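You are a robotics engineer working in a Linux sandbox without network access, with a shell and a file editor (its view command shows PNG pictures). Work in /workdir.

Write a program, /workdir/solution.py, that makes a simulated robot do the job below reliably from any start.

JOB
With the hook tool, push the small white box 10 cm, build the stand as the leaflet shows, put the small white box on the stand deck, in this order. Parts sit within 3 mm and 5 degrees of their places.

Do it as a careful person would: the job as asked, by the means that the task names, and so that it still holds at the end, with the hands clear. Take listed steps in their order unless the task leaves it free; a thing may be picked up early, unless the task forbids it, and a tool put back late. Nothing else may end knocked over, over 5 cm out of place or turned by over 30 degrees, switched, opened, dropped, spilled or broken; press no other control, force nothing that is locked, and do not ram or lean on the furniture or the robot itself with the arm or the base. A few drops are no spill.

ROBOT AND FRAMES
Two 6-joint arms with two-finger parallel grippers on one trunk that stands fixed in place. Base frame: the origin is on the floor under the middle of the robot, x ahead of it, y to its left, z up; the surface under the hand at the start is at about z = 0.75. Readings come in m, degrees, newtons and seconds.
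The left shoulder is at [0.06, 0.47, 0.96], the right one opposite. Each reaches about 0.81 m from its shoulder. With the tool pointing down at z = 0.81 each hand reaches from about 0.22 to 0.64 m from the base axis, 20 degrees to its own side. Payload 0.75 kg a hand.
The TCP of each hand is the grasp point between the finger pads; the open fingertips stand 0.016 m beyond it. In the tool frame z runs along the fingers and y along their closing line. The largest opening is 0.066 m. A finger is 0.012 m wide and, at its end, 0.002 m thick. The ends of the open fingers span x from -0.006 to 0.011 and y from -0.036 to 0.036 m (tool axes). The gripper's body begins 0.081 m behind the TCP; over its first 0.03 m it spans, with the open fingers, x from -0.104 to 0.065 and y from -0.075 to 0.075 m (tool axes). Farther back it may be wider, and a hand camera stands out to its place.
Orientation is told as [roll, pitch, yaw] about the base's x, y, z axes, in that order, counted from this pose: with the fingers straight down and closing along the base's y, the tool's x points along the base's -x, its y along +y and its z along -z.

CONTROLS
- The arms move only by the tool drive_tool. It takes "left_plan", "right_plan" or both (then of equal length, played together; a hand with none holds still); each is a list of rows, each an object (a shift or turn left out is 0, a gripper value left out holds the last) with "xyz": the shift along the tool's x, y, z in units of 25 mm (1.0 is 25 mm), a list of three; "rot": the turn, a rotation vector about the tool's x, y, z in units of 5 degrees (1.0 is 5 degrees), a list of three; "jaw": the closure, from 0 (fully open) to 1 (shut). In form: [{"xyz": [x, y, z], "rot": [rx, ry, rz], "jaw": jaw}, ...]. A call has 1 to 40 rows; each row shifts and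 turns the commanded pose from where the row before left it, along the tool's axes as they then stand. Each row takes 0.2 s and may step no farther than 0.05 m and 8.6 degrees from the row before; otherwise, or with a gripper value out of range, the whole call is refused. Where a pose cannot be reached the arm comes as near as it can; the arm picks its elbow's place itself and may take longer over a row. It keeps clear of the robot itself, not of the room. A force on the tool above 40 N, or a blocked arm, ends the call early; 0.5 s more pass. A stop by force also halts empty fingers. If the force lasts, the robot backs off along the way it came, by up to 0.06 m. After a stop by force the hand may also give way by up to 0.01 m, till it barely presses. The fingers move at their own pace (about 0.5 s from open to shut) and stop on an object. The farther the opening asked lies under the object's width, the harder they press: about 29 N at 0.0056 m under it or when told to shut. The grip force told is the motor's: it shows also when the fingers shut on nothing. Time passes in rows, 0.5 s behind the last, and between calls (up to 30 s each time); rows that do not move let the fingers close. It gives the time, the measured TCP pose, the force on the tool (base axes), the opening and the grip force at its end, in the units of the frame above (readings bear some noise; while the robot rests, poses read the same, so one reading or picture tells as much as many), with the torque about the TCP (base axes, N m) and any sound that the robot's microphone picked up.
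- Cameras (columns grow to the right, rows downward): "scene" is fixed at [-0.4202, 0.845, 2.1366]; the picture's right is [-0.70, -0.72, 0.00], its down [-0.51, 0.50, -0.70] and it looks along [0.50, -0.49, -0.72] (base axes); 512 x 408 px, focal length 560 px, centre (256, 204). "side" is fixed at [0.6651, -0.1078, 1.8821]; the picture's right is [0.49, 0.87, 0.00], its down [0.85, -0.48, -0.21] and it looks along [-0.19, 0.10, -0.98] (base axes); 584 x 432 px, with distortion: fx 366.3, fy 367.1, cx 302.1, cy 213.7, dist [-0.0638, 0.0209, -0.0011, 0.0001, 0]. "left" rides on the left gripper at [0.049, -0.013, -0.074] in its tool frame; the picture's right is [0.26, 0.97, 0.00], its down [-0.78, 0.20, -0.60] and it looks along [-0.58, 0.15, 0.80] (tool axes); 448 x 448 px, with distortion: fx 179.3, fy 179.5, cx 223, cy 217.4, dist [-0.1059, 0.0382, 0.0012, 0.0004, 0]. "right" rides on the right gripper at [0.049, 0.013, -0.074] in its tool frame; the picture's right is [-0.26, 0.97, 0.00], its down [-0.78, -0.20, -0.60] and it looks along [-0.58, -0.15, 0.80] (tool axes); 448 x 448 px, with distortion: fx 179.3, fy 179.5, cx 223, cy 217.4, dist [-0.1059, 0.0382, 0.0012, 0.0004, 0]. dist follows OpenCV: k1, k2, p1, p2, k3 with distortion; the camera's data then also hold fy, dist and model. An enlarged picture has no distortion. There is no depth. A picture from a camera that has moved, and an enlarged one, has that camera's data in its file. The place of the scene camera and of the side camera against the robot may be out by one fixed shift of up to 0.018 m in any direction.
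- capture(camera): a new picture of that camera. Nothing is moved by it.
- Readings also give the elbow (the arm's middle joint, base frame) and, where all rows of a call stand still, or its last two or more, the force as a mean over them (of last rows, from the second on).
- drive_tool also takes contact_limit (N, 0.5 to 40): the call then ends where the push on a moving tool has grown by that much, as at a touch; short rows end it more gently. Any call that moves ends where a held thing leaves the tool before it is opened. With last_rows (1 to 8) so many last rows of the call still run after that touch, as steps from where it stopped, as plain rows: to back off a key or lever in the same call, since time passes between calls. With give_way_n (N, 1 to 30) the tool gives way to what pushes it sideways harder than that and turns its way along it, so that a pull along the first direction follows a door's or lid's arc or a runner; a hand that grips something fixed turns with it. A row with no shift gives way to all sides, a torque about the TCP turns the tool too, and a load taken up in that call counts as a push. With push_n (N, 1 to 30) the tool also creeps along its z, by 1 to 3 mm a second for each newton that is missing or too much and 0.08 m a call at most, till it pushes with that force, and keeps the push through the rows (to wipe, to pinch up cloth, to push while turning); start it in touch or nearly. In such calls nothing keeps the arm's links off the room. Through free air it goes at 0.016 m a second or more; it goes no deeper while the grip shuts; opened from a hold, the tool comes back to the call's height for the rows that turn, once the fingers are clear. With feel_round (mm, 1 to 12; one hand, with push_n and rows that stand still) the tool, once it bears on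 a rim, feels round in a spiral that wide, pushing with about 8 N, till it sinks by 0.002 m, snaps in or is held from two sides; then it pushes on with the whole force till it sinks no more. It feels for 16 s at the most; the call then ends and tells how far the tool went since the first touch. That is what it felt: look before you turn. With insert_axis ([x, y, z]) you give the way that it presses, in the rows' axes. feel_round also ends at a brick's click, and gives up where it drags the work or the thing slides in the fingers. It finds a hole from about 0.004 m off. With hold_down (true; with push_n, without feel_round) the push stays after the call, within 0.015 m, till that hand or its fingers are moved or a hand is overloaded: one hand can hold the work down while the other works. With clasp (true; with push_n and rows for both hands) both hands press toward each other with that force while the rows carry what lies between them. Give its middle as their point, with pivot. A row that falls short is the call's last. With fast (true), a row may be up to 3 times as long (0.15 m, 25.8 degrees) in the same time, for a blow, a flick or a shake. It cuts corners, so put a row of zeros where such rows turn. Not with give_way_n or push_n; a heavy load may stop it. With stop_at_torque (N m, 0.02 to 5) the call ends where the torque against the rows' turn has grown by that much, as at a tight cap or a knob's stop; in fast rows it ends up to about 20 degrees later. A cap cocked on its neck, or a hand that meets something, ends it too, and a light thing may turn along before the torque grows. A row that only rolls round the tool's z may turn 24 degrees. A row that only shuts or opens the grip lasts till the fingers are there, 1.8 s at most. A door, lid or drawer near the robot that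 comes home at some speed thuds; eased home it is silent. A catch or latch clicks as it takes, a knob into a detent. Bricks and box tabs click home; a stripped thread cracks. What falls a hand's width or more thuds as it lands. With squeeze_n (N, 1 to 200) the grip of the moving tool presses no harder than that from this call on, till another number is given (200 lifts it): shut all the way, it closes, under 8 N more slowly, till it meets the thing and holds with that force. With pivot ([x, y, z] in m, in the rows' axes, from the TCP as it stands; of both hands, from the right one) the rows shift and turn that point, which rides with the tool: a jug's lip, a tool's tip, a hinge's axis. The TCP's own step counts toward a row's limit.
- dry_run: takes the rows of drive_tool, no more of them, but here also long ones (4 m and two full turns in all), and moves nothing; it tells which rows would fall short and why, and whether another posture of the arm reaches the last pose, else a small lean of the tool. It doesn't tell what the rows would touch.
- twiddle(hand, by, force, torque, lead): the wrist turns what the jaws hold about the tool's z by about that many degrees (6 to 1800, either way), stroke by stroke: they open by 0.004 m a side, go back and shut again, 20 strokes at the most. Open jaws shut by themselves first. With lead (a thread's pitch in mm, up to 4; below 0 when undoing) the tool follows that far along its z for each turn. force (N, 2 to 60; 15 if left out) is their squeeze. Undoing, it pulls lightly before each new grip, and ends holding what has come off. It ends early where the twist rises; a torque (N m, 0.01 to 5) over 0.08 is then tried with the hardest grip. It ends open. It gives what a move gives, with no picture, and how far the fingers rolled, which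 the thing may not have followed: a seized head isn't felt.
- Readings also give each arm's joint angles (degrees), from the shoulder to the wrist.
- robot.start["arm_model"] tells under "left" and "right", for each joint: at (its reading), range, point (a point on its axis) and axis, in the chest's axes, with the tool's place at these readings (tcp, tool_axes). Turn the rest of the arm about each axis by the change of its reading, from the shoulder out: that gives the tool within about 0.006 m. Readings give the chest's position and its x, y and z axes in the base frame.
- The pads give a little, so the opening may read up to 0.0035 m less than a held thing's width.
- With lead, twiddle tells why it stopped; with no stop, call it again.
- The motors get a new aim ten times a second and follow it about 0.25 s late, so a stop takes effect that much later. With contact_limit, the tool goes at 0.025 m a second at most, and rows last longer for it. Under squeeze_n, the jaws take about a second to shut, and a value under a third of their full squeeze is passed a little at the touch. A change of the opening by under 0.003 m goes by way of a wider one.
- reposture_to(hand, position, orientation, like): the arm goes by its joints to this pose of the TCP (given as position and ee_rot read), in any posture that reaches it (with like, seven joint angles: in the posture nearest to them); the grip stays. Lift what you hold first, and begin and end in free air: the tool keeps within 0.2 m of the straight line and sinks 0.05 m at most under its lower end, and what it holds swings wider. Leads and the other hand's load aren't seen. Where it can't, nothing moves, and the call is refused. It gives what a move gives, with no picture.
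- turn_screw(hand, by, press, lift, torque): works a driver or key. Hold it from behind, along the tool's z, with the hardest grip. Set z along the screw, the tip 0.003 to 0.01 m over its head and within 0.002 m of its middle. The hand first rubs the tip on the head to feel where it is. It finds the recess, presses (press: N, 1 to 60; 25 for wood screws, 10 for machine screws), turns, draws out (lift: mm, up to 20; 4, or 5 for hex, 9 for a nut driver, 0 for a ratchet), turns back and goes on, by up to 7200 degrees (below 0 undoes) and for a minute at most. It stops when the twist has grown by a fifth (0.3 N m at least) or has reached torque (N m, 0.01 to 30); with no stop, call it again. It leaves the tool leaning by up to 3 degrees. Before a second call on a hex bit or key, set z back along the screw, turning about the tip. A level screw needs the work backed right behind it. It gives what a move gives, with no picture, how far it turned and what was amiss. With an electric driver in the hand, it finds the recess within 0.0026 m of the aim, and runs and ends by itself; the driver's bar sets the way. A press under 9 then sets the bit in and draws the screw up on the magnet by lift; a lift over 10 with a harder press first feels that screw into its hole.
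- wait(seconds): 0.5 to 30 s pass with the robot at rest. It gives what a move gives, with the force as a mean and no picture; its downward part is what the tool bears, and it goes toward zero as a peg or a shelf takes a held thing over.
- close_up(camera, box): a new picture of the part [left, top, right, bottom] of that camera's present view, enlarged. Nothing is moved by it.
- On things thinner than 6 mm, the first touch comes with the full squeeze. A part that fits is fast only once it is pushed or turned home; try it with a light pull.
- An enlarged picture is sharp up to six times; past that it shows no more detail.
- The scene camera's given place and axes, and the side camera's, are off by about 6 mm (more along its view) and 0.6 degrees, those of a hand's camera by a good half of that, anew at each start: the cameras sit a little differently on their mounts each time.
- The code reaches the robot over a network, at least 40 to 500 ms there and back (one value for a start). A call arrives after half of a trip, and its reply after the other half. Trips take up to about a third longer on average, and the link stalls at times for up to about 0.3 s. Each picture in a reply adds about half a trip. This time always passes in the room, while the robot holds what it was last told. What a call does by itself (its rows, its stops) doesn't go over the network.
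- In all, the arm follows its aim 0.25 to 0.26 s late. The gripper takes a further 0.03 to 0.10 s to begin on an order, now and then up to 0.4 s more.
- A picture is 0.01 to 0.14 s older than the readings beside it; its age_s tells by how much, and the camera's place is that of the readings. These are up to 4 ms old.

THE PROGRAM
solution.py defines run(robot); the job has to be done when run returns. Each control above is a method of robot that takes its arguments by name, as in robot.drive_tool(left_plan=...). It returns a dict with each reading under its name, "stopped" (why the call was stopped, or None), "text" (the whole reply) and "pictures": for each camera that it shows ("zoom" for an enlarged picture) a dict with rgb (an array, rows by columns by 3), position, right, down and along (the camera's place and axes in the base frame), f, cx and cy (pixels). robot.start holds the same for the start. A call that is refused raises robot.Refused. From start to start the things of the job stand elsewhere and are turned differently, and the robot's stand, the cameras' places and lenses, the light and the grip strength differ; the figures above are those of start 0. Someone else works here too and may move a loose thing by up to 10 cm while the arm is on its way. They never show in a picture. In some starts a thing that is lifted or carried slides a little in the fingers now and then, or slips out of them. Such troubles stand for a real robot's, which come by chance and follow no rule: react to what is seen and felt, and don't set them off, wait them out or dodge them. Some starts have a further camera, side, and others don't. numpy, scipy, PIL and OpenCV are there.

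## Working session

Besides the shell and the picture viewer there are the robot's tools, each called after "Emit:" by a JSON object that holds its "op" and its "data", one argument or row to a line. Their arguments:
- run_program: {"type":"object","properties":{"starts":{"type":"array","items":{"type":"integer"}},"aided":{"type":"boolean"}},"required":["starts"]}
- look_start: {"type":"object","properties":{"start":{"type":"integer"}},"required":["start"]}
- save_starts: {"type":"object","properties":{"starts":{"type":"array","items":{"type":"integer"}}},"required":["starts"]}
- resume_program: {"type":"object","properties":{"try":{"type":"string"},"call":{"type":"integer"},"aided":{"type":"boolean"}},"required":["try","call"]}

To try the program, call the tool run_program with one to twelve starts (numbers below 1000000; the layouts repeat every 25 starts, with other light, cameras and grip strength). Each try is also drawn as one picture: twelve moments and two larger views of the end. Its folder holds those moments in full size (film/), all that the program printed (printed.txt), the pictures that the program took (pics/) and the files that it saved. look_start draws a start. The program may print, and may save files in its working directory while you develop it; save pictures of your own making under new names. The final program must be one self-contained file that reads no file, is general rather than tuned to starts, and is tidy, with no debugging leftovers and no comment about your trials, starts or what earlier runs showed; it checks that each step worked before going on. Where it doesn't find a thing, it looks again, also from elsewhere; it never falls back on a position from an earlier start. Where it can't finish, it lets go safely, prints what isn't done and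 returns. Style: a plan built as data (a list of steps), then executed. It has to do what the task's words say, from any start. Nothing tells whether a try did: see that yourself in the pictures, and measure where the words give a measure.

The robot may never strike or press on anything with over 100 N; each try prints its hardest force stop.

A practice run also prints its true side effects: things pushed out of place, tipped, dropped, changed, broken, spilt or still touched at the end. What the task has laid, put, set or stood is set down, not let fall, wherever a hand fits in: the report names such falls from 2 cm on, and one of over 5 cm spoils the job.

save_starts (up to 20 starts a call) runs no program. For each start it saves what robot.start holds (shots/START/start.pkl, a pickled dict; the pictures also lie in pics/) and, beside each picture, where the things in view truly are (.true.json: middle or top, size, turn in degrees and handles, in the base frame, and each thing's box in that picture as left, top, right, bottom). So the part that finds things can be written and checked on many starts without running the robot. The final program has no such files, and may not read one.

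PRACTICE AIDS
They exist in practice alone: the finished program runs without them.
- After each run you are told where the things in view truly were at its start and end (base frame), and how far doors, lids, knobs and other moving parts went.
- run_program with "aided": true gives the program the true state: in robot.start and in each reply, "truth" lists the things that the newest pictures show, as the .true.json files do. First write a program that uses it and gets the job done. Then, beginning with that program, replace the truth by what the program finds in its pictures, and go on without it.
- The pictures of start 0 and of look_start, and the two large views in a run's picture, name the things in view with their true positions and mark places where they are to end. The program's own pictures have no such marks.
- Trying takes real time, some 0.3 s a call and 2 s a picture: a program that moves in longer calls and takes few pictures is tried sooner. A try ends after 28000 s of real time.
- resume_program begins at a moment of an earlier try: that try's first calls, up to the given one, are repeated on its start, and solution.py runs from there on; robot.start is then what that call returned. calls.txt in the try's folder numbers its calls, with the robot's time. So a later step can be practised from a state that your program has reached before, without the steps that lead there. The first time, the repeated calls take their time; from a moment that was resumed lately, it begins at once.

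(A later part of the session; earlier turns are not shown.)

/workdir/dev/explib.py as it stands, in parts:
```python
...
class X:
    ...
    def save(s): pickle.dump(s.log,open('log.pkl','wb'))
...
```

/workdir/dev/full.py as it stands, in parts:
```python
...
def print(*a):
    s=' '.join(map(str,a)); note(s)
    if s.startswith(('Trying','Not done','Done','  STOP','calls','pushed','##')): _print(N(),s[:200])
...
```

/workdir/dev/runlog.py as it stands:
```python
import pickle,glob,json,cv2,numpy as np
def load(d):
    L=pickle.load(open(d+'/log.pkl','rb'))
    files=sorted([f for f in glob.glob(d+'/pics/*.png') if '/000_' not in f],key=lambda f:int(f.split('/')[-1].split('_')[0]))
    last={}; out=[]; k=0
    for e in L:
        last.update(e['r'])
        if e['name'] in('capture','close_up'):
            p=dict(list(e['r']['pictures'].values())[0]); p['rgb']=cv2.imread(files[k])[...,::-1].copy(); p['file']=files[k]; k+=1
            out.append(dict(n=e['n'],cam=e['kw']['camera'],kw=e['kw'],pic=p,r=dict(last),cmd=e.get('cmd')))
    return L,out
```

Emit:
{"op": "run_program", "data": {
  "starts": [168,169,170,171,172,173,174,175,176,177,178,179]
}}

```text
start 168: the program ran to its end; ended at 1380 s after 680 calls; force stops 0; side effects: none; picture: runs/031_start168/film.png
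truly, at the start (base frame, m): hook tool middle [0.671, 0.284, 0.771], turned -84.0 degrees; small white box middle [0.684, 0.392, 0.784], turned -126.0 degrees; stand base middle [0.407, 0.044, 0.764], turned 120.0 degrees; stand deck middle [0.462, -0.328, 0.782], turned 107.0 degrees; stand leg middle [0.424, 0.48, 0.794], turned -97.0 degrees; stand leg middle [0.411, 0.377, 0.794], turned -97.0 degrees; stand leg middle [0.315, 0.494, 0.794], turned -97.0 degrees; stand leg middle [0.301, 0.391, 0.794], turned -97.0 degrees; red marker post middle [0.296, -0.283, 0.787], turned -90.0 degrees; green marker post middle [0.384, -0.15, 0.776], turned -149.0 degrees; blue marker post middle [0.301, -0.424, 0.774], turned -112.0 degrees; stand deck top [0.465, -0.327, 0.774], turned 107.0 degrees; leg tray middle [0.363, 0.435, 0.76], turned -97.0 degrees; deck tray middle [0.372, -0.342, 0.758], turned -90.0 degrees; table scale tare button middle [0.444, 0.62, 0.769], slid to -0.0 (shut 0.0, open 0.002)
truly, at the end (base frame, m): hook tool middle [0.671, 0.283, 0.771], turned -84.0 degrees; small white box middle [0.332, 0.031, 0.875], turned -30.0 degrees; stand base middle [0.329, 0.031, 0.764], turned 148.0 degrees; stand deck middle [0.329, 0.03, 0.849], turned 149.0 degrees; stand leg middle [0.305, 0.09, 0.802], turned 140.0 degrees; stand leg middle [0.265, 0.026, 0.802], turned 154.0 degrees; stand leg middle [0.354, -0.029, 0.802], turned 112.0 degrees; stand leg middle [0.393, 0.036, 0.802], turned 155.0 degrees; red marker post middle [0.366, -0.051, 0.874], turned 43.0 degrees; green marker post middle [0.24, 0.026, 0.868], turned -121.0 degrees; blue marker post middle [0.292, 0.112, 0.862], turned 66.0 degrees; stand deck top [0.331, 0.034, 0.841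], turned 149.0 degrees; leg tray middle [0.363, 0.435, 0.76], turned -97.0 degrees; deck tray middle [0.372, -0.343, 0.758], turned -90.0 degrees; table scale tare button middle [0.444, 0.62, 0.769], slid to -0.0 (shut 0.0, open 0.002); table scale middle [0.53, 0.675, 0.759], turned -90.0 degrees
truly, parts that move: table scale tare button slides from 0 (shut) to 2 (open) mm: -0 at the start, -0 to -0 on the way, -0 at the end; test lamp switch turns from -7 (shut) to 7 (open) degrees: 7 at the start, 7 to 7 on the way, 7 at the end
Done.

start 169: the program ran to its end; ended at 1316 s after 637 calls; force stops 0; side effects: none; picture: runs/031_start169/film.png
truly, at the start (base frame, m): hook tool middle [0.708, 0.252, 0.771], turned -82.0 degrees; small white box middle [0.712, 0.293, 0.784], turned -78.0 degrees; stand base middle [0.434, 0.046, 0.764], turned 100.0 degrees; stand deck middle [0.437, -0.412, 0.782], turned 59.0 degrees; stand leg middle [0.439, 0.461, 0.794], turned -87.0 degrees; stand leg middle [0.444, 0.357, 0.794], turned -87.0 degrees; stand leg middle [0.329, 0.456, 0.794], turned -87.0 degrees; stand leg middle [0.334, 0.352, 0.794], turned -87.0 degrees; red marker post middle [0.296, -0.293, 0.787], turned -96.0 degrees; green marker post middle [0.299, -0.132, 0.776], turned -179.0 degrees; blue marker post middle [0.336, -0.179, 0.77], turned 123.0 degrees; stand deck top [0.441, -0.414, 0.773], turned 59.0 degrees; deck tray middle [0.364, -0.361, 0.758], turned -96.0 degrees; leg tray middle [0.387, 0.406, 0.76], turned -87.0 degrees
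truly, at the end (base frame, m): hook tool middle [0.706, 0.251, 0.771], turned -82.0 degrees; small white box middle [0.348, -0.017, 0.875], turned -23.0 degrees; stand base middle [0.343, -0.015, 0.764], turned 67.0 degrees; stand deck middle [0.343, -0.014, 0.849], turned 67.0 degrees; stand leg middle [0.328, 0.048, 0.802], turned 176.0 degrees; stand leg middle [0.399, 0.019, 0.802], turned -127.0 degrees; stand leg middle [0.359, -0.077, 0.802], turned 101.0 degrees; stand leg middle [0.288, -0.048, 0.802], turned -19.0 degrees; red marker post middle [0.269, -0.063, 0.874], turned -149.0 degrees; green marker post middle [0.326, 0.073, 0.868], turned 143.0 degrees; blue marker post middle [0.418, 0.034, 0.862], turned 24.0 degrees; stand deck top [0.347, -0.016, 0.841], turned 67.0 degrees; leg tray middle [0.386, 0.406, 0.76], turned -87.0 degrees; deck tray middle [0.364, -0.361, 0.758], turned -96.0 degrees; table scale tare button middle [0.444, 0.62, 0.769], slid to -0.0 (shut 0.0, open 0.002); table scale middle [0.53, 0.675, 0.759], turned -90.0 degrees
truly, parts that move: table scale tare button slides from 0 (shut) to 2 (open) mm: -0 at the start, -0 to -0 on the way, -0 at the end; test lamp switch turns from -7 (shut) to 7 (open) degrees: 7 at the start, 7 to 7 on the way, 7 at the end
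Done.

start 170: the program ran to its end; ended at 1423 s after 668 calls; force stops 3, the hardest at 40 N; side effects: none; picture: runs/031_start170/film.png
truly, at the start (base frame, m): hook tool middle [0.751, 0.241, 0.771], turned -83.0 degrees; small white box middle [0.745, 0.339, 0.784], turned -74.0 degrees; stand base middle [0.506, 0.026, 0.764], turned -5.0 degrees; stand deck middle [0.475, -0.464, 0.779], turned 94.0 degrees; stand leg middle [0.479, 0.405, 0.794], turned -97.0 degrees; stand leg middle [0.467, 0.301, 0.794], turned -97.0 degrees; stand leg middle [0.37, 0.417, 0.794], turned -97.0 degrees; stand leg middle [0.358, 0.314, 0.794], turned -97.0 degrees; red marker post middle [0.339, -0.308, 0.787], turned -88.0 degrees; green marker post middle [0.361, -0.207, 0.776], turned -30.0 degrees; blue marker post middle [0.27, -0.517, 0.77], turned 106.0 degrees; stand deck top [0.479, -0.463, 0.771], turned 94.0 degrees; deck tray middle [0.417, -0.364, 0.758], turned -88.0 degrees; leg tray middle [0.419, 0.359, 0.76], turned -97.0 degrees
truly, at the end (base frame, m): hook tool middle [0.749, 0.244, 0.771], turned -83.0 degrees; small white box middle [0.338, -0.003, 0.875], turned -62.0 degrees; stand base middle [0.338, -0.005, 0.764], turned 28.0 degrees; stand deck middle [0.339, -0.004, 0.849], turned -152.0 degrees; stand leg middle [0.366, 0.053, 0.802], turned -146.0 degrees; stand leg middle [0.274, 0.005, 0.802], turned -141.0 degrees; stand leg middle [0.31, -0.063, 0.802], turned 96.0 degrees; stand leg middle [0.402, -0.014, 0.802], turned 126.0 degrees; green marker post middle [0.297, -0.083, 0.868], turned 44.0 degrees; blue marker post middle [0.25, 0.005, 0.862], turned 58.0 degrees; stand deck top [0.337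, -0.001, 0.841], turned -152.0 degrees; leg tray middle [0.419, 0.359, 0.76], turned -97.0 degrees; deck tray middle [0.417, -0.365, 0.758], turned -87.0 degrees; table scale tare button middle [0.494, 0.57, 0.769], slid to -0.0 (shut 0.0, open 0.002); table scale middle [0.58, 0.625, 0.759], turned -90.0 degrees
truly, parts that move: table scale tare button slides from 0 (shut) to 2 (open) mm: -0 at the start, -0 to -0 on the way, -0 at the end; test lamp switch turns from -7 (shut) to 7 (open) degrees: 7 at the start, 7 to 7 on the way, 7 at the end
Trying to put the hook back: the left arm can't reach that far.
Trying to put the hook back: the hook can't be brought to its place as it is held.
Done.

start 171: the program ran to its end; ended at 1224 s after 636 calls; force stops 0; side effects: none; picture: runs/031_start171/film.png
truly, at the start (base frame, m): hook tool middle [0.692, 0.278, 0.771], turned -78.0 degrees; small white box middle [0.715, 0.405, 0.784], turned -85.0 degrees; stand base middle [0.407, 0.092, 0.764], turned 96.0 degrees; stand deck middle [0.54, -0.175, 0.773], turned -82.0 degrees; stand leg middle [0.428, 0.441, 0.794], turned -92.0 degrees; stand leg middle [0.425, 0.338, 0.794], turned -92.0 degrees; stand leg middle [0.318, 0.444, 0.794], turned -92.0 degrees; stand leg middle [0.315, 0.34, 0.794], turned -92.0 degrees; red marker post middle [0.295, -0.284, 0.787], turned -90.0 degrees; green marker post middle [0.354, -0.155, 0.776], turned -45.0 degrees; blue marker post middle [0.354, -0.304, 0.774], turned 30.0 degrees; stand deck top [0.536, -0.176, 0.765], turned -82.0 degrees; leg tray middle [0.371, 0.391, 0.76], turned -92.0 degrees; deck tray middle [0.37, -0.344, 0.758], turned -90.0 degrees; table scale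 tare button middle [0.444, 0.62, 0.769], slid to -0.0 (shut 0.0, open 0.002)
truly, at the end (base frame, m): hook tool middle [0.691, 0.278, 0.771], turned -78.0 degrees; small white box middle [0.341, 0.014, 0.875], turned 8.0 degrees; stand base middle [0.345, 0.015, 0.764], turned 98.0 degrees; stand deck middle [0.345, 0.015, 0.849], turned -82.0 degrees; stand leg middle [0.3, 0.061, 0.802], turned 156.0 degrees; stand leg middle [0.314, -0.042, 0.802], turned 110.0 degrees; stand leg middle [0.375, 0.071, 0.802], turned 116.0 degrees; stand leg middle [0.389, -0.032, 0.802], turned 141.0 degrees; red marker post middle [0.385, 0.096, 0.874], turned 37.0 degrees; green marker post middle [0.405, -0.051, 0.868], turned -158.0 degrees; blue marker post middle [0.306, -0.065, 0.862], turned -52.0 degrees; stand deck top [0.341, 0.015, 0.841], turned -82.0 degrees; leg tray middle [0.371, 0.391, 0.76], turned -92.0 degrees; deck tray middle [0.37, -0.344, 0.758], turned -90.0 degrees; table scale tare button middle [0.444, 0.62, 0.769], slid to -0.0 (shut 0.0, open 0.002); table scale middle [0.53, 0.675, 0.759], turned -90.0 degrees
truly, parts that move: table scale tare button slides from 0 (shut) to 2 (open) mm: -0 at the start, -0 to -0 on the way, -0 at the end; test lamp switch turns from -7 (shut) to 7 (open) degrees: 7 at the start, 7 to 7 on the way, 7 at the end
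Done.

start 172: the program ran to its end; ended at 1407 s after 634 calls; force stops 0; side effects: none; picture: runs/031_start172/film.png
truly, at the start (base frame, m): hook tool middle [0.669, 0.286, 0.771], turned -90.0 degrees; small white box middle [0.724, 0.303, 0.784], turned -114.0 degrees; stand base middle [0.419, 0.03, 0.764], turned -11.0 degrees; stand deck middle [0.514, -0.224, 0.773], turned -65.0 degrees; stand leg middle [0.43, 0.431, 0.794], turned -104.0 degrees; stand leg middle [0.405, 0.33, 0.794], turned -104.0 degrees; stand leg middle [0.324, 0.457, 0.794], turned -104.0 degrees; stand leg middle [0.298, 0.356, 0.794], turned -104.0 degrees; red marker post middle [0.288, -0.334, 0.787], turned -76.0 degrees; green marker post middle [0.34, -0.429, 0.78], turned 18.0 degrees; blue marker post middle [0.317, -0.187, 0.77], turned -83.0 degrees; stand deck top [0.509, -0.226, 0.766], turned -65.0 degrees; leg tray middle [0.364, 0.393, 0.76], turned -104.0 degrees; deck tray middle [0.376, -0.374, 0.758], turned -76.0 degrees
truly, at the end (base frame, m): hook tool middle [0.671, 0.287, 0.771], turned -90.0 degrees; small white box middle [0.316, 0.008, 0.875], turned 174.0 degrees; stand base middle [0.312, 0.006, 0.764], turned -5.0 degrees; stand deck middle [0.313, 0.006, 0.849], turned 175.0 degrees; stand leg middle [0.257, -0.028, 0.802], turned -110.0 degrees; stand leg middle [0.361, -0.036, 0.802], turned -35.0 degrees; stand leg middle [0.264, 0.048, 0.802], turned 103.0 degrees; stand leg middle [0.367, 0.039, 0.802], turned 130.0 degrees; red marker post middle [0.382, -0.051, 0.874], turned -158.0 degrees; green marker post middle [0.234, -0.037, 0.868], turned 131.0 degrees; blue marker post middle [0.244, 0.062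, 0.862], turned -135.0 degrees; stand deck top [0.313, 0.01, 0.841], turned 175.0 degrees; leg tray middle [0.364, 0.393, 0.76], turned -104.0 degrees; deck tray middle [0.376, -0.374, 0.758], turned -76.0 degrees; table scale tare button middle [0.444, 0.62, 0.769], slid to -0.0 (shut 0.0, open 0.002); table scale middle [0.53, 0.675, 0.759], turned -90.0 degrees
truly, parts that move: table scale tare button slides from 0 (shut) to 2 (open) mm: -0 at the start, -0 to -0 on the way, -0 at the end; test lamp switch turns from -7 (shut) to 7 (open) degrees: 7 at the start, 7 to 7 on the way, 7 at the end
Trying to draw the base within reach: the base isn't seen where it was.
Done.

start 173: the program ran to its end; ended at 1418 s after 620 calls; force stops 0; side effects: none; picture: runs/031_start173/film.png
truly, at the start (base frame, m): hook tool middle [0.682, 0.154, 0.771], turned -81.0 degrees; small white box middle [0.682, 0.265, 0.784], turned -86.0 degrees; stand base middle [0.392, 0.083, 0.764], turned 158.0 degrees; stand deck middle [0.498, -0.246, 0.766], turned 176.0 degrees; stand leg middle [0.414, 0.389, 0.794], turned -92.0 degrees; stand leg middle [0.41, 0.285, 0.794], turned -92.0 degrees; stand leg middle [0.303, 0.392, 0.794], turned -92.0 degrees; stand leg middle [0.3, 0.289, 0.794], turned -92.0 degrees; red marker post middle [0.286, -0.398, 0.787], turned -82.0 degrees; green marker post middle [0.33, -0.308, 0.776], turned -3.0 degrees; blue marker post middle [0.291, -0.264, 0.77], turned -10.0 degrees; stand deck top [0.499, -0.242, 0.758], turned 176.0 degrees; leg tray middle [0.357, 0.339, 0.76], turned -92.0 degrees; deck tray middle [0.369, -0.448, 0.758], turned -82.0 degrees
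truly, at the end (base frame, m): hook tool middle [0.683, 0.155, 0.771], turned -81.0 degrees; small white box middle [0.343, 0.027, 0.875], turned 173.0 degrees; stand base middle [0.339, 0.026, 0.764], turned 173.0 degrees; stand deck middle [0.34, 0.025, 0.849], turned 173.0 degrees; stand leg middle [0.396, 0.057, 0.802], turned 156.0 degrees; stand leg middle [0.292, 0.069, 0.802], turned -158.0 degrees; stand leg middle [0.387, -0.018, 0.802], turned 125.0 degrees; stand leg middle [0.283, -0.006, 0.802], turned -24.0 degrees; red marker post middle [0.408, -0.033, 0.874], turned -150.0 degrees; green marker post middle [0.261, -0.016, 0.868], turned -176.0 degrees; blue marker post middle [0.273, 0.084, 0.862], turned -41.0 degrees; stand deck top [0.341, 0.029, 0.841], turned 173.0 degrees; deck tray middle [0.369, -0.448, 0.758], turned -83.0 degrees; table scale tare button middle [0.444, 0.52, 0.769], slid to -0.0 (shut 0.0, open 0.002); leg tray middle [0.357, 0.339, 0.76], turned -92.0 degrees; table scale middle [0.53, 0.575, 0.759], turned -90.0 degrees
truly, parts that move: table scale tare button slides from 0 (shut) to 2 (open) mm: -0 at the start, -0 to -0 on the way, -0 at the end
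Done.

start 174: the program ran to its end; ended at 1277 s after 638 calls; force stops 0; side effects: none; picture: runs/031_start174/film.png
truly, at the start (base frame, m): hook tool middle [0.653, 0.161, 0.771], turned -89.0 degrees; small white box middle [0.717, 0.246, 0.784], turned -71.0 degrees; stand base middle [0.394, -0.002, 0.764], turned 63.0 degrees; stand deck middle [0.516, -0.407, 0.776], turned 119.0 degrees; stand leg middle [0.442, 0.381, 0.794], turned -95.0 degrees; stand leg middle [0.433, 0.277, 0.794], turned -95.0 degrees; stand leg middle [0.332, 0.39, 0.794], turned -95.0 degrees; stand leg middle [0.323, 0.286, 0.794], turned -95.0 degrees; red marker post middle [0.288, -0.373, 0.787], turned -91.0 degrees; green marker post middle [0.358, -0.255, 0.776], turned 156.0 degrees; blue marker post middle [0.282, -0.261, 0.77], turned -80.0 degrees; stand deck top [0.518, -0.405, 0.767], turned 119.0 degrees; leg tray middle [0.382, 0.333, 0.76], turned -95.0 degrees; deck tray middle [0.362, -0.434, 0.758], turned -91.0 degrees
truly, at the end (base frame, m): hook tool middle [0.653, 0.165, 0.771], turned -89.0 degrees; small white box middle [0.332, -0.015, 0.875], turned 138.0 degrees; stand base middle [0.336, -0.019, 0.764], turned 47.0 degrees; stand deck middle [0.336, -0.019, 0.849], turned -133.0 degrees; stand leg middle [0.4, -0.007, 0.802], turned 102.0 degrees; stand leg middle [0.344, 0.045, 0.802], turned -120.0 degrees; stand leg middle [0.329, -0.083, 0.802], turned -18.0 degrees; stand leg middle [0.273, -0.031, 0.802], turned 103.0 degrees; red marker post middle [0.423, 0.001, 0.874], turned 31.0 degrees; green marker post middle [0.322, -0.107, 0.868], turned -112.0 degrees; blue marker post middle [0.249, -0.039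, 0.862], turned 176.0 degrees; stand deck top [0.333, -0.016, 0.841], turned -133.0 degrees; deck tray middle [0.362, -0.434, 0.758], turned -91.0 degrees; table scale tare button middle [0.444, 0.52, 0.769], slid to -0.0 (shut 0.0, open 0.002); leg tray middle [0.382, 0.333, 0.76], turned -95.0 degrees; table scale middle [0.53, 0.575, 0.759], turned -90.0 degrees
truly, parts that move: table scale tare button slides from 0 (shut) to 2 (open) mm: -0 at the start, -0 to -0 on the way, -0 at the end
Done.

start 175: the program ran to its end; ended at 1266 s after 614 calls; force stops 0; side effects: none; picture: runs/031_start175/film.png
truly, at the start (base frame, m): hook tool middle [0.719, 0.26, 0.771], turned -87.0 degrees; small white box middle [0.5, 0.175, 0.784], turned -61.0 degrees; stand base middle [0.453, -0.016, 0.764], turned 16.0 degrees; stand deck middle [0.548, -0.272, 0.778], turned 27.0 degrees; stand leg middle [0.468, 0.423, 0.794], turned -85.0 degrees; stand leg middle [0.476, 0.319, 0.794], turned -85.0 degrees; stand leg middle [0.358, 0.414, 0.794], turned -85.0 degrees; stand leg middle [0.366, 0.311, 0.794], turned -85.0 degrees; red marker post middle [0.347, -0.298, 0.787], turned -91.0 degrees; green marker post middle [0.41, -0.167, 0.776], turned -47.0 degrees; blue marker post middle [0.378, -0.51, 0.77], turned -25.0 degrees; stand deck top [0.549, -0.276, 0.77], turned 27.0 degrees; leg tray middle [0.417, 0.367, 0.76], turned -85.0 degrees; deck tray middle [0.421, -0.358, 0.758], turned -91.0 degrees
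truly, at the end (base frame, m): hook tool middle [0.719, 0.26, 0.771], turned -87.0 degrees; small white box middle [0.359, -0.007, 0.875], turned 25.0 degrees; stand base middle [0.357, -0.001, 0.764], turned 24.0 degrees; stand deck middle [0.357, -0.001, 0.849], turned 25.0 degrees; stand leg middle [0.389, 0.055, 0.802], turned 180.0 degrees; stand leg middle [0.294, 0.012, 0.802], turned -143.0 degrees; stand leg middle [0.42, -0.014, 0.802], turned 118.0 degrees; stand leg middle [0.325, -0.057, 0.802], turned 120.0 degrees; red marker post middle [0.269, 0.013, 0.874], turned 70.0 degrees; green marker post middle [0.403, 0.076, 0.868], turned -94.0 degrees; blue marker post middle [0.445, -0.015, 0.862], turned 150.0 degrees; stand deck top [0.359, -0.004, 0.841], turned 25.0 degrees; leg tray middle [0.417, 0.367, 0.76], turned -85.0 degrees; deck tray middle [0.421, -0.358, 0.758], turned -91.0 degrees; table scale tare button middle [0.494, 0.57, 0.769], slid to -0.0 (shut 0.0, open 0.002); table scale middle [0.58, 0.625, 0.759], turned -90.0 degrees
truly, parts that move: table scale tare button slides from 0 (shut) to 2 (open) mm: -0 at the start, -0 to -0 on the way, -0 at the end; test lamp switch turns from -7 (shut) to 7 (open) degrees: 7 at the start, 7 to 7 on the way, 7 at the end
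Done.

start 176: the program ran to its end; ended at 1288 s after 649 calls; force stops 0; side effects: none; picture: runs/031_start176/film.png
truly, at the start (base frame, m): hook tool middle [0.721, 0.298, 0.771], turned -82.0 degrees; small white box middle [0.453, 0.19, 0.784], turned 93.0 degrees; stand base middle [0.483, -0.102, 0.764], turned -169.0 degrees; stand deck middle [0.446, -0.384, 0.782], turned 10.0 degrees; stand leg middle [0.459, 0.444, 0.794], turned -113.0 degrees; stand leg middle [0.418, 0.348, 0.794], turned -113.0 degrees; stand leg middle [0.358, 0.487, 0.794], turned -113.0 degrees; stand leg middle [0.317, 0.392, 0.794], turned -113.0 degrees; red marker post middle [0.284, -0.284, 0.787], turned -96.0 degrees; green marker post middle [0.216, -0.098, 0.776], turned 77.0 degrees; blue marker post middle [0.284, -0.173, 0.77], turned -171.0 degrees; stand deck top [0.446, -0.388, 0.774], turned 10.0 degrees; deck tray middle [0.353, -0.351, 0.758], turned -96.0 degrees; leg tray middle [0.388, 0.418, 0.76], turned -113.0 degrees; box stand leaflet middle [0.743, -0.254, 0.883], turned -86.0 degrees
truly, at the end (base frame, m): hook tool middle [0.722, 0.298, 0.771], turned -82.0 degrees; small white box middle [0.342, -0.019, 0.875], turned -87.0 degrees; stand base middle [0.34, -0.021, 0.764], turned -178.0 degrees; stand deck middle [0.34, -0.021, 0.849], turned -178.0 degrees; stand leg middle [0.39, 0.019, 0.802], turned -111.0 degrees; stand leg middle [0.286, 0.015, 0.802], turned 130.0 degrees; stand leg middle [0.289, -0.061, 0.802], turned 24.0 degrees; stand leg middle [0.393, -0.057, 0.802], turned -49.0 degrees; red marker post middle [0.416, -0.068, 0.874], turned 162.0 degrees; green marker post middle [0.268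, -0.073, 0.868], turned 21.0 degrees; blue marker post middle [0.264, 0.027, 0.862], turned 42.0 degrees; stand deck top [0.34, -0.017, 0.841], turned -178.0 degrees; leg tray middle [0.388, 0.418, 0.76], turned -113.0 degrees; deck tray middle [0.353, -0.351, 0.758], turned -96.0 degrees; table scale tare button middle [0.444, 0.62, 0.769], slid to -0.0 (shut 0.0, open 0.002); table scale middle [0.53, 0.675, 0.759], turned -90.0 degrees
truly, parts that move: table scale tare button slides from 0 (shut) to 2 (open) mm: -0 at the start, -0 to -0 on the way, -0 at the end; test lamp switch turns from -7 (shut) to 7 (open) degrees: 7 at the start, 7 to 7 on the way, 7 at the end
Done.

start 177: the program ran to its end; ended at 1340 s after 674 calls; force stops 0; side effects: none; picture: runs/031_start177/film.png
truly, at the start (base frame, m): hook tool middle [0.683, 0.312, 0.771], turned -84.0 degrees; small white box middle [0.705, 0.267, 0.784], turned -101.0 degrees; stand base middle [0.446, -0.104, 0.764], turned -56.0 degrees; stand deck middle [0.463, -0.345, 0.782], turned -30.0 degrees; stand leg middle [0.407, 0.468, 0.794], turned -83.0 degrees; stand leg middle [0.419, 0.365, 0.794], turned -83.0 degrees; stand leg middle [0.298, 0.456, 0.794], turned -83.0 degrees; stand leg middle [0.31, 0.353, 0.794], turned -83.0 degrees; red marker post middle [0.285, -0.286, 0.787], turned -84.0 degrees; green marker post middle [0.313, -0.092, 0.776], turned 10.0 degrees; blue marker post middle [0.29, -0.346, 0.774], turned -6.0 degrees; stand deck top [0.46, -0.348, 0.774], turned -30.0 degrees; leg tray middle [0.359, 0.41, 0.76], turned -83.0 degrees; deck tray middle [0.365, -0.339, 0.758], turned -84.0 degrees
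truly, at the end (base frame, m): hook tool middle [0.683, 0.314, 0.771], turned -83.0 degrees; small white box middle [0.328, -0.003, 0.875], turned 12.0 degrees; stand base middle [0.322, -0.004, 0.764], turned -77.0 degrees; stand deck middle [0.323, -0.004, 0.849], turned 102.0 degrees; stand leg middle [0.297, -0.063, 0.802], turned 66.0 degrees; stand leg middle [0.348, 0.055, 0.802], turned -58.0 degrees; stand leg middle [0.274, 0.038, 0.802], turned 94.0 degrees; stand leg middle [0.371, -0.047, 0.802], turned -9.0 degrees; red marker post middle [0.289, -0.087, 0.874], turned -161.0 degrees; green marker post middle [0.258, 0.057, 0.868], turned -22.0 degrees; blue marker post middle [0.356, 0.079, 0.862], turned 127.0 degrees; stand deck top [0.326, -0.003, 0.841], turned 102.0 degrees; leg tray middle [0.359, 0.41, 0.76], turned -83.0 degrees; deck tray middle [0.365, -0.339, 0.758], turned -84.0 degrees; table scale tare button middle [0.444, 0.62, 0.769], slid to -0.0 (shut 0.0, open 0.002); table scale middle [0.53, 0.675, 0.759], turned -90.0 degrees
truly, parts that move: table scale tare button slides from 0 (shut) to 2 (open) mm: -0 at the start, -0 to -0 on the way, -0 at the end; test lamp switch turns from -7 (shut) to 7 (open) degrees: 7 at the start, 7 to 7 on the way, 7 at the end
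Done.

start 178: the program ran to its end; ended at 1552 s after 671 calls; force stops 0; side effects: none; picture: runs/031_start178/film.png
truly, at the start (base frame, m): hook tool middle [0.828, 0.223, 0.771], turned -80.0 degrees; small white box middle [0.554, 0.174, 0.784], turned 46.0 degrees; stand base middle [0.497, -0.034, 0.764], turned 61.0 degrees; stand deck middle [0.577, -0.356, 0.78], turned 129.0 degrees; stand leg middle [0.53, 0.477, 0.794], turned -79.0 degrees; stand leg middle [0.549, 0.375, 0.794], turned -79.0 degrees; stand leg middle [0.422, 0.456, 0.794], turned -79.0 degrees; stand leg middle [0.441, 0.354, 0.794], turned -79.0 degrees; red marker post middle [0.381, -0.267, 0.787], turned -86.0 degrees; green marker post middle [0.414, -0.173, 0.776], turned 179.0 degrees; blue marker post middle [0.45, -0.489, 0.77], turned -102.0 degrees; stand deck top [0.579, -0.354, 0.771], turned 129.0 degrees; deck tray middle [0.461, -0.322, 0.758], turned -86.0 degrees; leg tray middle [0.485, 0.415, 0.76], turned -79.0 degrees
truly, at the end (base frame, m): hook tool middle [0.788, 0.223, 0.771], turned -80.0 degrees; small white box middle [0.396, -0.002, 0.875], turned 119.0 degrees; stand base middle [0.396, -0.005, 0.764], turned 28.0 degrees; stand deck middle [0.395, -0.006, 0.849], turned -152.0 degrees; stand leg middle [0.332, 0.004, 0.802], turned -142.0 degrees; stand leg middle [0.423, 0.053, 0.802], turned -103.0 degrees; stand leg middle [0.459, -0.014, 0.802], turned 112.0 degrees; stand leg middle [0.368, -0.063, 0.802], turned 97.0 degrees; red marker post middle [0.484, -0.015, 0.874], turned 167.0 degrees; green marker post middle [0.353, -0.084, 0.868], turned -124.0 degrees; blue marker post middle [0.307, 0.004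, 0.862], turned 166.0 degrees; stand deck top [0.393, -0.002, 0.841], turned -152.0 degrees; leg tray middle [0.485, 0.416, 0.76], turned -79.0 degrees; deck tray middle [0.461, -0.322, 0.758], turned -86.0 degrees; table scale tare button middle [0.544, 0.62, 0.769], slid to -0.0 (shut 0.0, open 0.002)
truly, parts that move: table scale tare button slides from 0 (shut) to 2 (open) mm: -0 at the start, -0 to -0 on the way, -0 at the end; test lamp switch turns from -7 (shut) to 7 (open) degrees: 7 at the start, 7 to 7 on the way, 7 at the end
Trying to draw the base within reach: the base isn't seen where it was.
Done.

start 179: the program ran to its end; ended at 1652 s after 793 calls; force stops 0; side effects: none; picture: runs/031_start179/film.png
truly, at the start (base frame, m): hook tool middle [0.73, 0.376, 0.771], turned -82.0 degrees; small white box middle [0.774, 0.447, 0.784], turned -104.0 degrees; stand base middle [0.411, 0.164, 0.764], turned -104.0 degrees; stand deck middle [0.52, -0.23, 0.775], turned -123.0 degrees; stand leg middle [0.429, 0.547, 0.794], turned -88.0 degrees; stand leg middle [0.432, 0.443, 0.794], turned -88.0 degrees; stand leg middle [0.318, 0.544, 0.794], turned -88.0 degrees; stand leg middle [0.322, 0.44, 0.794], turned -88.0 degrees; red marker post middle [0.292, -0.143, 0.787], turned -99.0 degrees; green marker post middle [0.218, 0.094, 0.776], turned 113.0 degrees; blue marker post middle [0.268, -0.384, 0.77], turned 77.0 degrees; stand deck top [0.515, -0.228, 0.767], turned -123.0 degrees; deck tray middle [0.358, -0.213, 0.758], turned -99.0 degrees; leg tray middle [0.375, 0.494, 0.76], turned -88.0 degrees; box stand leaflet middle [0.741, -0.181, 0.883], turned -91.0 degrees; table scale tare button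 middle [0.444, 0.72, 0.769], slid to -0.0 (shut 0.0, open 0.002)
truly, at the end (base frame, m): hook tool middle [0.729, 0.376, 0.771], turned -81.0 degrees; small white box middle [0.315, 0.03, 0.875], turned 88.0 degrees; stand base middle [0.32, 0.031, 0.764], turned -92.0 degrees; stand deck middle [0.32, 0.031, 0.849], turned -92.0 degrees; stand leg middle [0.36, 0.081, 0.802], turned 135.0 degrees; stand leg middle [0.28, -0.02, 0.802], turned 132.0 degrees; stand leg middle [0.284, 0.084, 0.802], turned 75.0 degrees; stand leg middle [0.356, -0.023, 0.802], turned -15.0 degrees; red marker post middle [0.374, 0.103, 0.874], turned 157.0 degrees; green marker post middle [0.367, -0.045, 0.868], turned -144.0 degrees; blue marker post middle [0.267, -0.041, 0.862], turned -121.0 degrees; stand deck top [0.316, 0.031, 0.841], turned -92.0 degrees; leg tray middle [0.375, 0.494, 0.76], turned -88.0 degrees; deck tray middle [0.358, -0.214, 0.758], turned -99.0 degrees; table scale tare button middle [0.444, 0.72, 0.769], slid to -0.0 (shut 0.0, open 0.002)
truly, parts that move: table scale tare button slides from 0 (shut) to 2 (open) mm: -0 at the start, -0 to -0 on the way, -0 at the end; test lamp switch turns from -7 (shut) to 7 (open) degrees: 7 at the start, 7 to 7 on the way, 7 at the end; tracker power switch turns from -7 (shut) to 7 (open) degrees: -7 at the start, -7 to -7 on the way, -7 at the end; log key slides from 0 (shut) to 5 (open) mm: -0 at the start, -0 to -0 on the way, -0 at the end; mailer box lid turns from 0 (shut) to 125 (open) degrees: -0 at the start, -0 to -0 on the way, -0 at the end
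Done.
```

View /workdir/runs/031_start170/film.png

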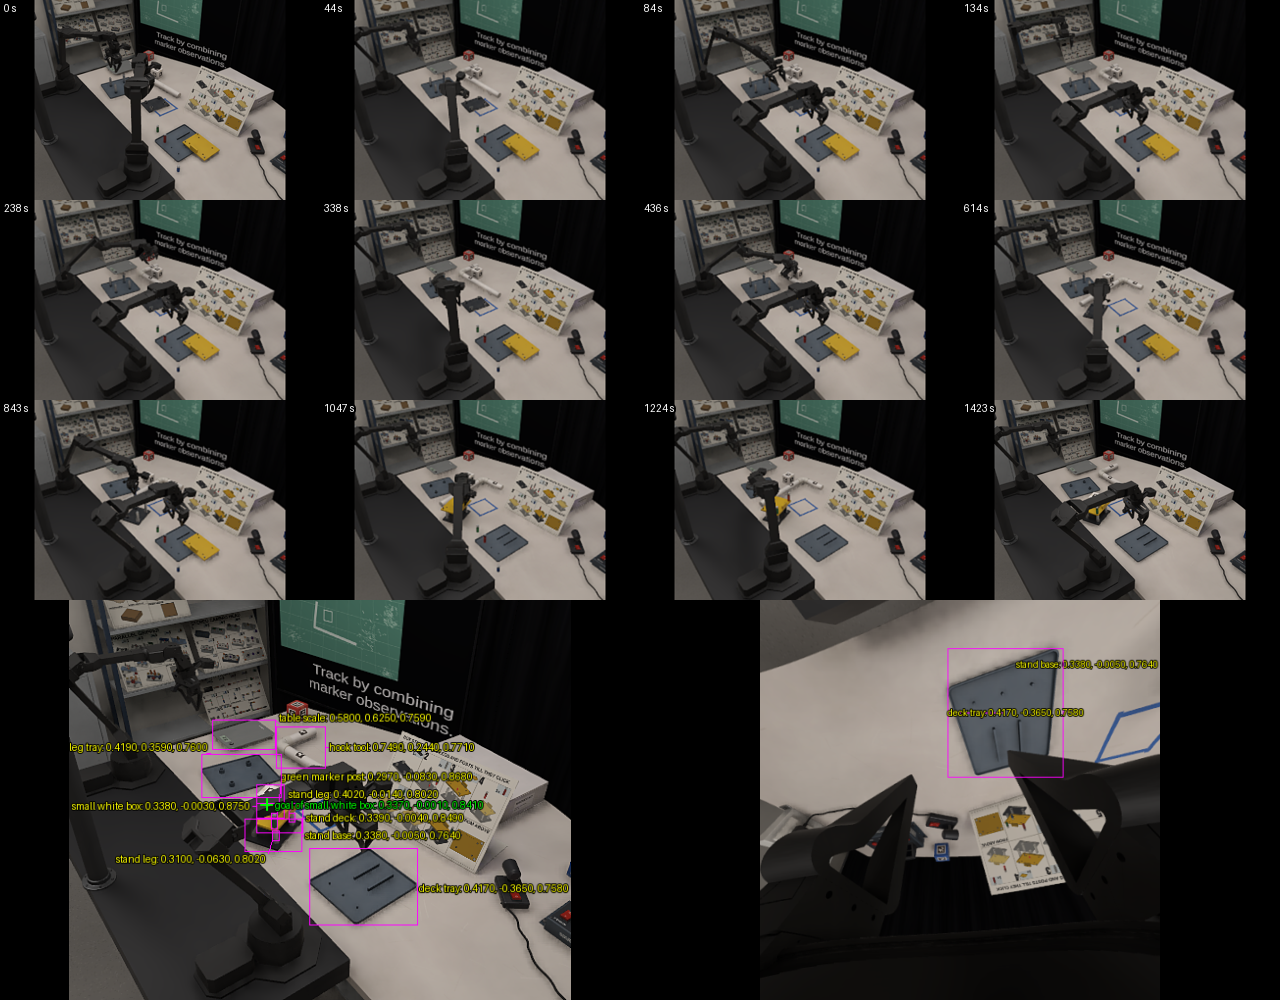

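```bash
cd /workdir; cp solution.py bak/solution_031.py; ls runs/031_start170 runs/031_start170/film; ls runs/031_start170/pics | tail -30; grep -n -i "stop" runs/031_start170/calls.txt | cut -c1-400; head -5 runs/031_start170/calls.txt | cut -c1-300
```

```text
runs/031_start170:
calls.txt
film
film.png
pics
printed.txt
solution.py

runs/031_start170/film:
00_0s.png
01_44s.png
02_84s.png
03_134s.png
04_238s.png
05_338s.png
06_436s.png
07_614s.png
08_843s.png
09_1047s.png
10_1224s.png
11_1423s.png
651_zoom.json
651_zoom.png
652_zoom.json
652_zoom.png
656_zoom.json
656_zoom.png
668_zoom.json
668_zoom.png
671_zoom.json
671_zoom.png
672_zoom.json
672_zoom.png
675_zoom.json
675_zoom.png
684_zoom.json
684_zoom.png
685_zoom.json
685_zoom.png
688_zoom.json
688_zoom.png
692_zoom.json
692_zoom.png
700_zoom.json
700_zoom.png
703_zoom.json
703_zoom.png
718_zoom.json
718_zoom.png
721_zoom.json
721_zoom.png
1 5.3 s drive_tool
2 6.2 s reposture_to
3 11.2 s drive_tool
4 12.1 s reposture_to
5 18.1 s drive_tool
```

```bash
cd /workdir; cat dev/v.py; python - <<'E'
from PIL import Image
import glob
fs=sorted(glob.glob('runs/031_start170/pics/6[5-9]*_zoom.png')+glob.glob('runs/031_start170/pics/7*_zoom.png'))
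fs=[f for f in fs if int(f.split('/')[-1].split('_')[0])>=640]
W=Image.new('RGB',(320*5,320*3))
for i,f in enumerate(fs[:15]):
    im=Image.open(f); im.thumbnail((320,320)); W.paste(im,(i%5*320,i//5*320))
W.save('/tmp/a.png'); print([f.split('/')[-1] for f in fs])
E
```

```text
import sys; sys.path.insert(0,'/workdir/dev')
from lib import *
r=Run(sys.argv[1]); I=[int(a) for a in sys.argv[2:]]
sheet([r.view(i,.8) for i in I],4 if len(I)>6 or len(I)==4 else 3)
['651_zoom.png', '652_zoom.png', '656_zoom.png', '668_zoom.png', '671_zoom.png', '672_zoom.png', '675_zoom.png', '684_zoom.png', '685_zoom.png', '688_zoom.png', '692_zoom.png', '700_zoom.png', '703_zoom.png', '718_zoom.png', '721_zoom.png']
```

View /tmp/a.png

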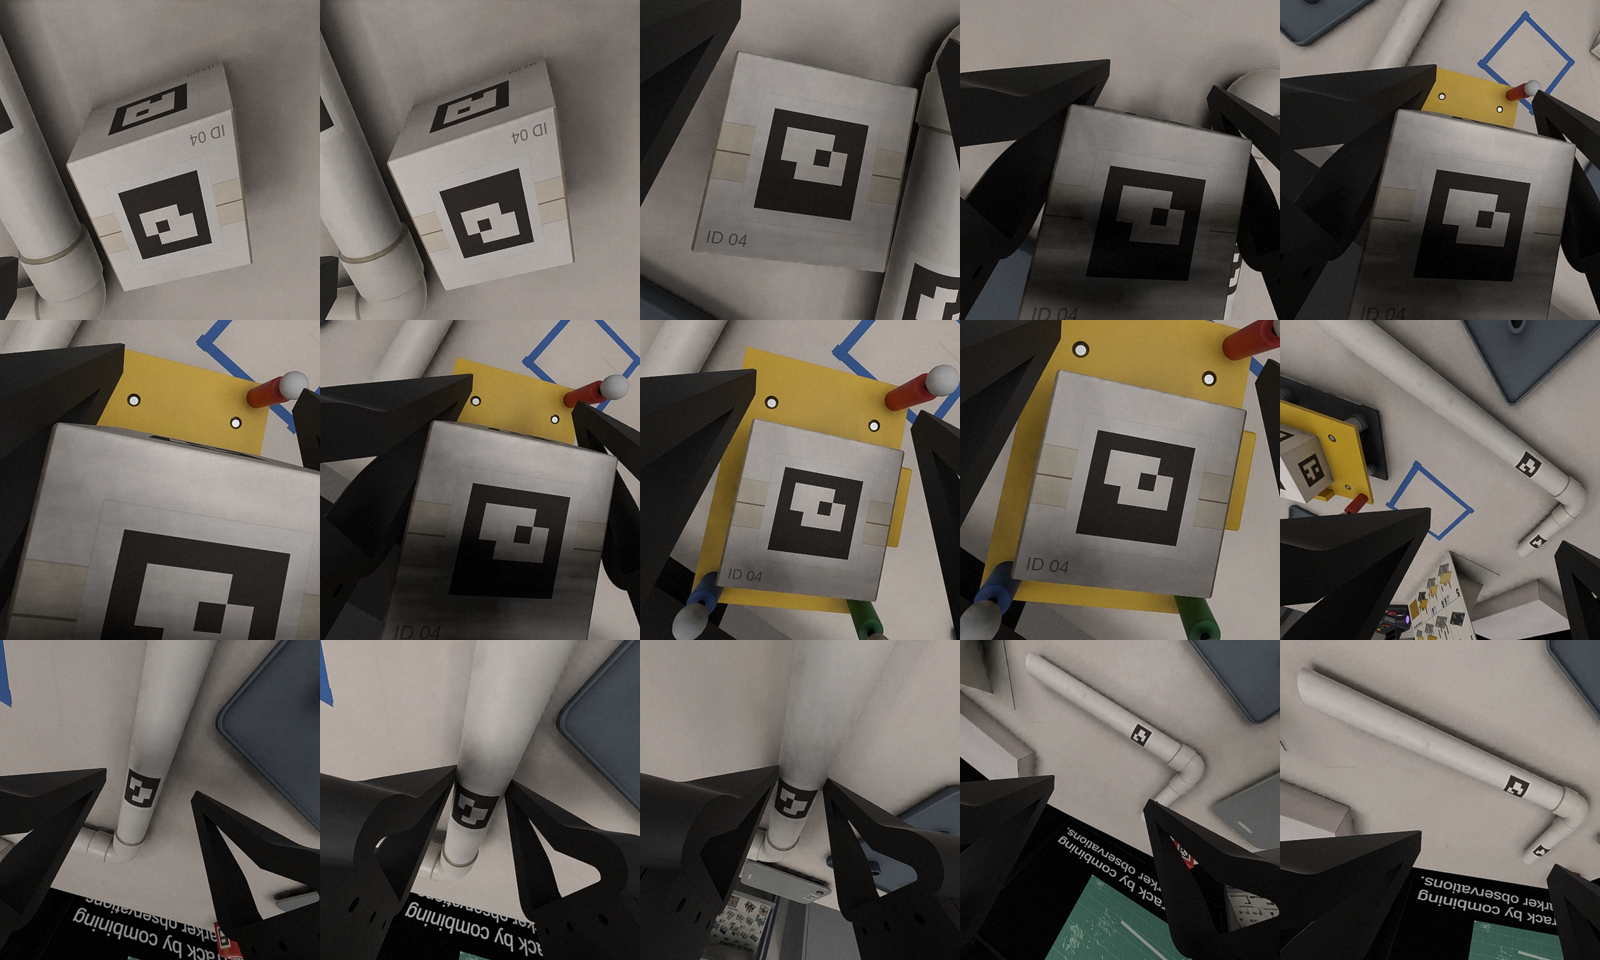

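```bash
cd /workdir; ls runs/031_start168/pics | head; cat runs/031_start168/pics/000_scene.json; python - <<'E'
from PIL import Image
import glob
for f in ['runs/031_start168/film/00_0s.png']+glob.glob('runs/031_start168/pics/000_*.png'): print(f,Image.open(f).size)
E
cat dev/lib.py | head -60
```

```text
000_left.json
000_left.png
000_right.json
000_right.png
000_scene.json
000_scene.png
000_side.json
000_side.png
009_zoom.json
009_zoom.png
{"position": [0.0446, -0.7921, 1.8439], "right": [0.9015, -0.4327, 0.0], "down": [-0.3268, -0.6808, -0.6555], "along": [0.2837, 0.591, -0.7552], "f": 490.9, "cx": 256.0, "cy": 204.0, "age_s": 0.031}runs/031_start168/film/00_0s.png (640, 400)
runs/031_start168/pics/000_scene.png (512, 408)
runs/031_start168/pics/000_left.png (448, 448)
runs/031_start168/pics/000_right.png (448, 448)
runs/031_start168/pics/000_side.png (584, 432)
import sys,glob,pickle,time; sys.path.insert(0,'/workdir/dev')
for _f in sorted(glob.glob('/workdir/src/*.py')): exec(compile(open(_f).read(),_f,'exec'))
import runlog, explib
np.set_printoptions(linewidth=220,suppress=True,formatter={'float':lambda v:'%.2f'%v})
def stated(d): return pose(d['position'],Rotation.from_matrix(np.array([d['right'],d['down'],d['along']]).T).as_matrix())
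def draw(pic,items,z=1.3,gamma=0.7,text=''):
    im=cv2.resize((255*(pic.rgb[...,::-1]/255.)**gamma).astype(np.uint8),None,fx=z,fy=z,interpolation=cv2.INTER_CUBIC)
    for k,(shape,T) in enumerate(items):
        try: px=vis(pic,shape,T)[1]
        except ValueError: continue
        for u in px: cv2.circle(im,tuple(np.clip(((u+.5)*z-.5)*16,-1e6,1e6).astype(int)),12,[(0,255,0),(255,0,255),(0,0,255),(255,255,0)][k%4],-1,cv2.LINE_AA,4)
    cv2.putText(im,text,(4,16),0,.5,(0,0,0),3); cv2.putText(im,text,(4,16),0,.5,(0,255,255),1)
    return im
def sheet(ims,cols=3,out='/tmp/a.png'):
    h=max(i.shape[0] for i in ims); w=max(i.shape[1] for i in ims)
    M=np.zeros((h*((len(ims)+cols-1)//cols),w*cols,3),np.uint8)
    for k,i in enumerate(ims): M[k//cols*h:k//cols*h+i.shape[0],k%cols*w:k%cols*w+i.shape[1]]=i
    cv2.imwrite(out,M)
def dims(make,p0,items,doubt,rounds=(8,6,4,3,2.5,2.5),ps=0.004):
    """items: [pictures,pose,(extra arg)]"""
    from scipy.spatial import cKDTree
    p=np.array(p0,float); doubt=np.array(doubt,float)
    for width in rounds:
        A=np.eye(len(p))/ps**2; b=np.zeros(len(p)); qs=[]
        Hs=[]
        for it in items:
            Jp,Jx,R,W=[],[],[],[]
            for pic in it[0]:
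                mk=lambda p:make(*p,*getattr(pic,'extra',()))
                T=it[1]; P,px,n,c=vis(pic,mk(p),T)
                if len(P)<10: continue
                q,w=pic.edges(px,n,c,width); eye=place(inverse(T),pic.eye)
                res=lambda P,T:((pic.pixels(place(T,P))-q)*n).sum(1)
                r=res(P,T); J=[]
                for k in range(len(p)):
                    d=p.copy(); d[k]+=1e-7; F=np.vstack([e for s in mk(d) for e in s.outline(eye)])[:,:3]; dd,idx=cKDTree(F).query(P)
                    J.append((res(F[idx],T)-r)/1e-7*(dd<1e-6))
                Jp.append(np.array(J).T); Jx.append(np.array([(res(P,T@twist(d*1e-6))-r)/1e-6 for d in np.eye(6)]).T); R.append(r); W.append(w/(1+(r/(width/2.5))**2)**2)
            if not R: continue
            Jp,Jx,r,w=np.vstack(Jp),np.vstack(Jx),np.concatenate(R),np.concatenate(W); qs.append(np.mean((abs(r)<1.2)&(w>.1)))
            Hx=np.linalg.inv(Jx.T@(Jx*w[:,None])+np.diag(1/doubt**2)); C=Jp.T@(Jx*w[:,None]); g=Jx.T@(w*r)
            if len(it)>2: g=g+untwist(inverse(it[2])@it[1])/doubt**2
            A+=Jp.T@(Jp*w[:,None])-C@Hx@C.T; b+=Jp.T@(w*r)-C@Hx@g; Hs.append((it,Hx,C,g))
        dp=-np.linalg.solve(A,b); p=p+dp
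        for it,Hx,C,g in Hs: it[1]=it[1]@twist(-Hx@(g+C.T@dp))
    print(p*1e3,'q',np.array(qs))
    return p
class Run:
    def __init__(s,d):
        s.d=d=glob.glob(f'/workdir/runs/{d}')[0] if not d.startswith('/') else d; s.name=d.split('/')[-1]; s.start=int(d.split('start')[-1])
        s.L=pickle.load(open(d+'/log.pkl','rb')); s.calls,s.pics,s.fits=s.L['calls'],s.L['pics'],s.L['fits']
        s.files=sorted([f for f in glob.glob(d+'/pics/*_zoom.png')],key=lambda f:int(f.split('/')[-1].split('_')[0]))
        zs=[k+1 for k,c in enumerate(s.calls) if c['name']=='close_up']; s.files=s.files[len(s.files)-len(zs):] if len(s.files)>len(zs) else s.files
        s.file=dict(zip(zs,s.files))
    def pic(s,i):
        e=s.pics[i]; p=Picture(dict(rgb=cv2.imread(s.file[e['n']])[...,::-1].copy(),f=e['f'],cx=e['c'][0],cy=e['c'][1]),e['camera'],[(finger_blinds(e['opening']),e['tool'])]); p.e=e; return p
    def view(s,i,z=.8,gamma=.7):
        p=s.pic(i); last={}; i%=len(s.pics)
        for f in s.fits:
            if i in f['pics'] and f['name']!='?' and f['quality']>=last.get(f['name'],f)['quality']-.03: last[f['name']]=f
```

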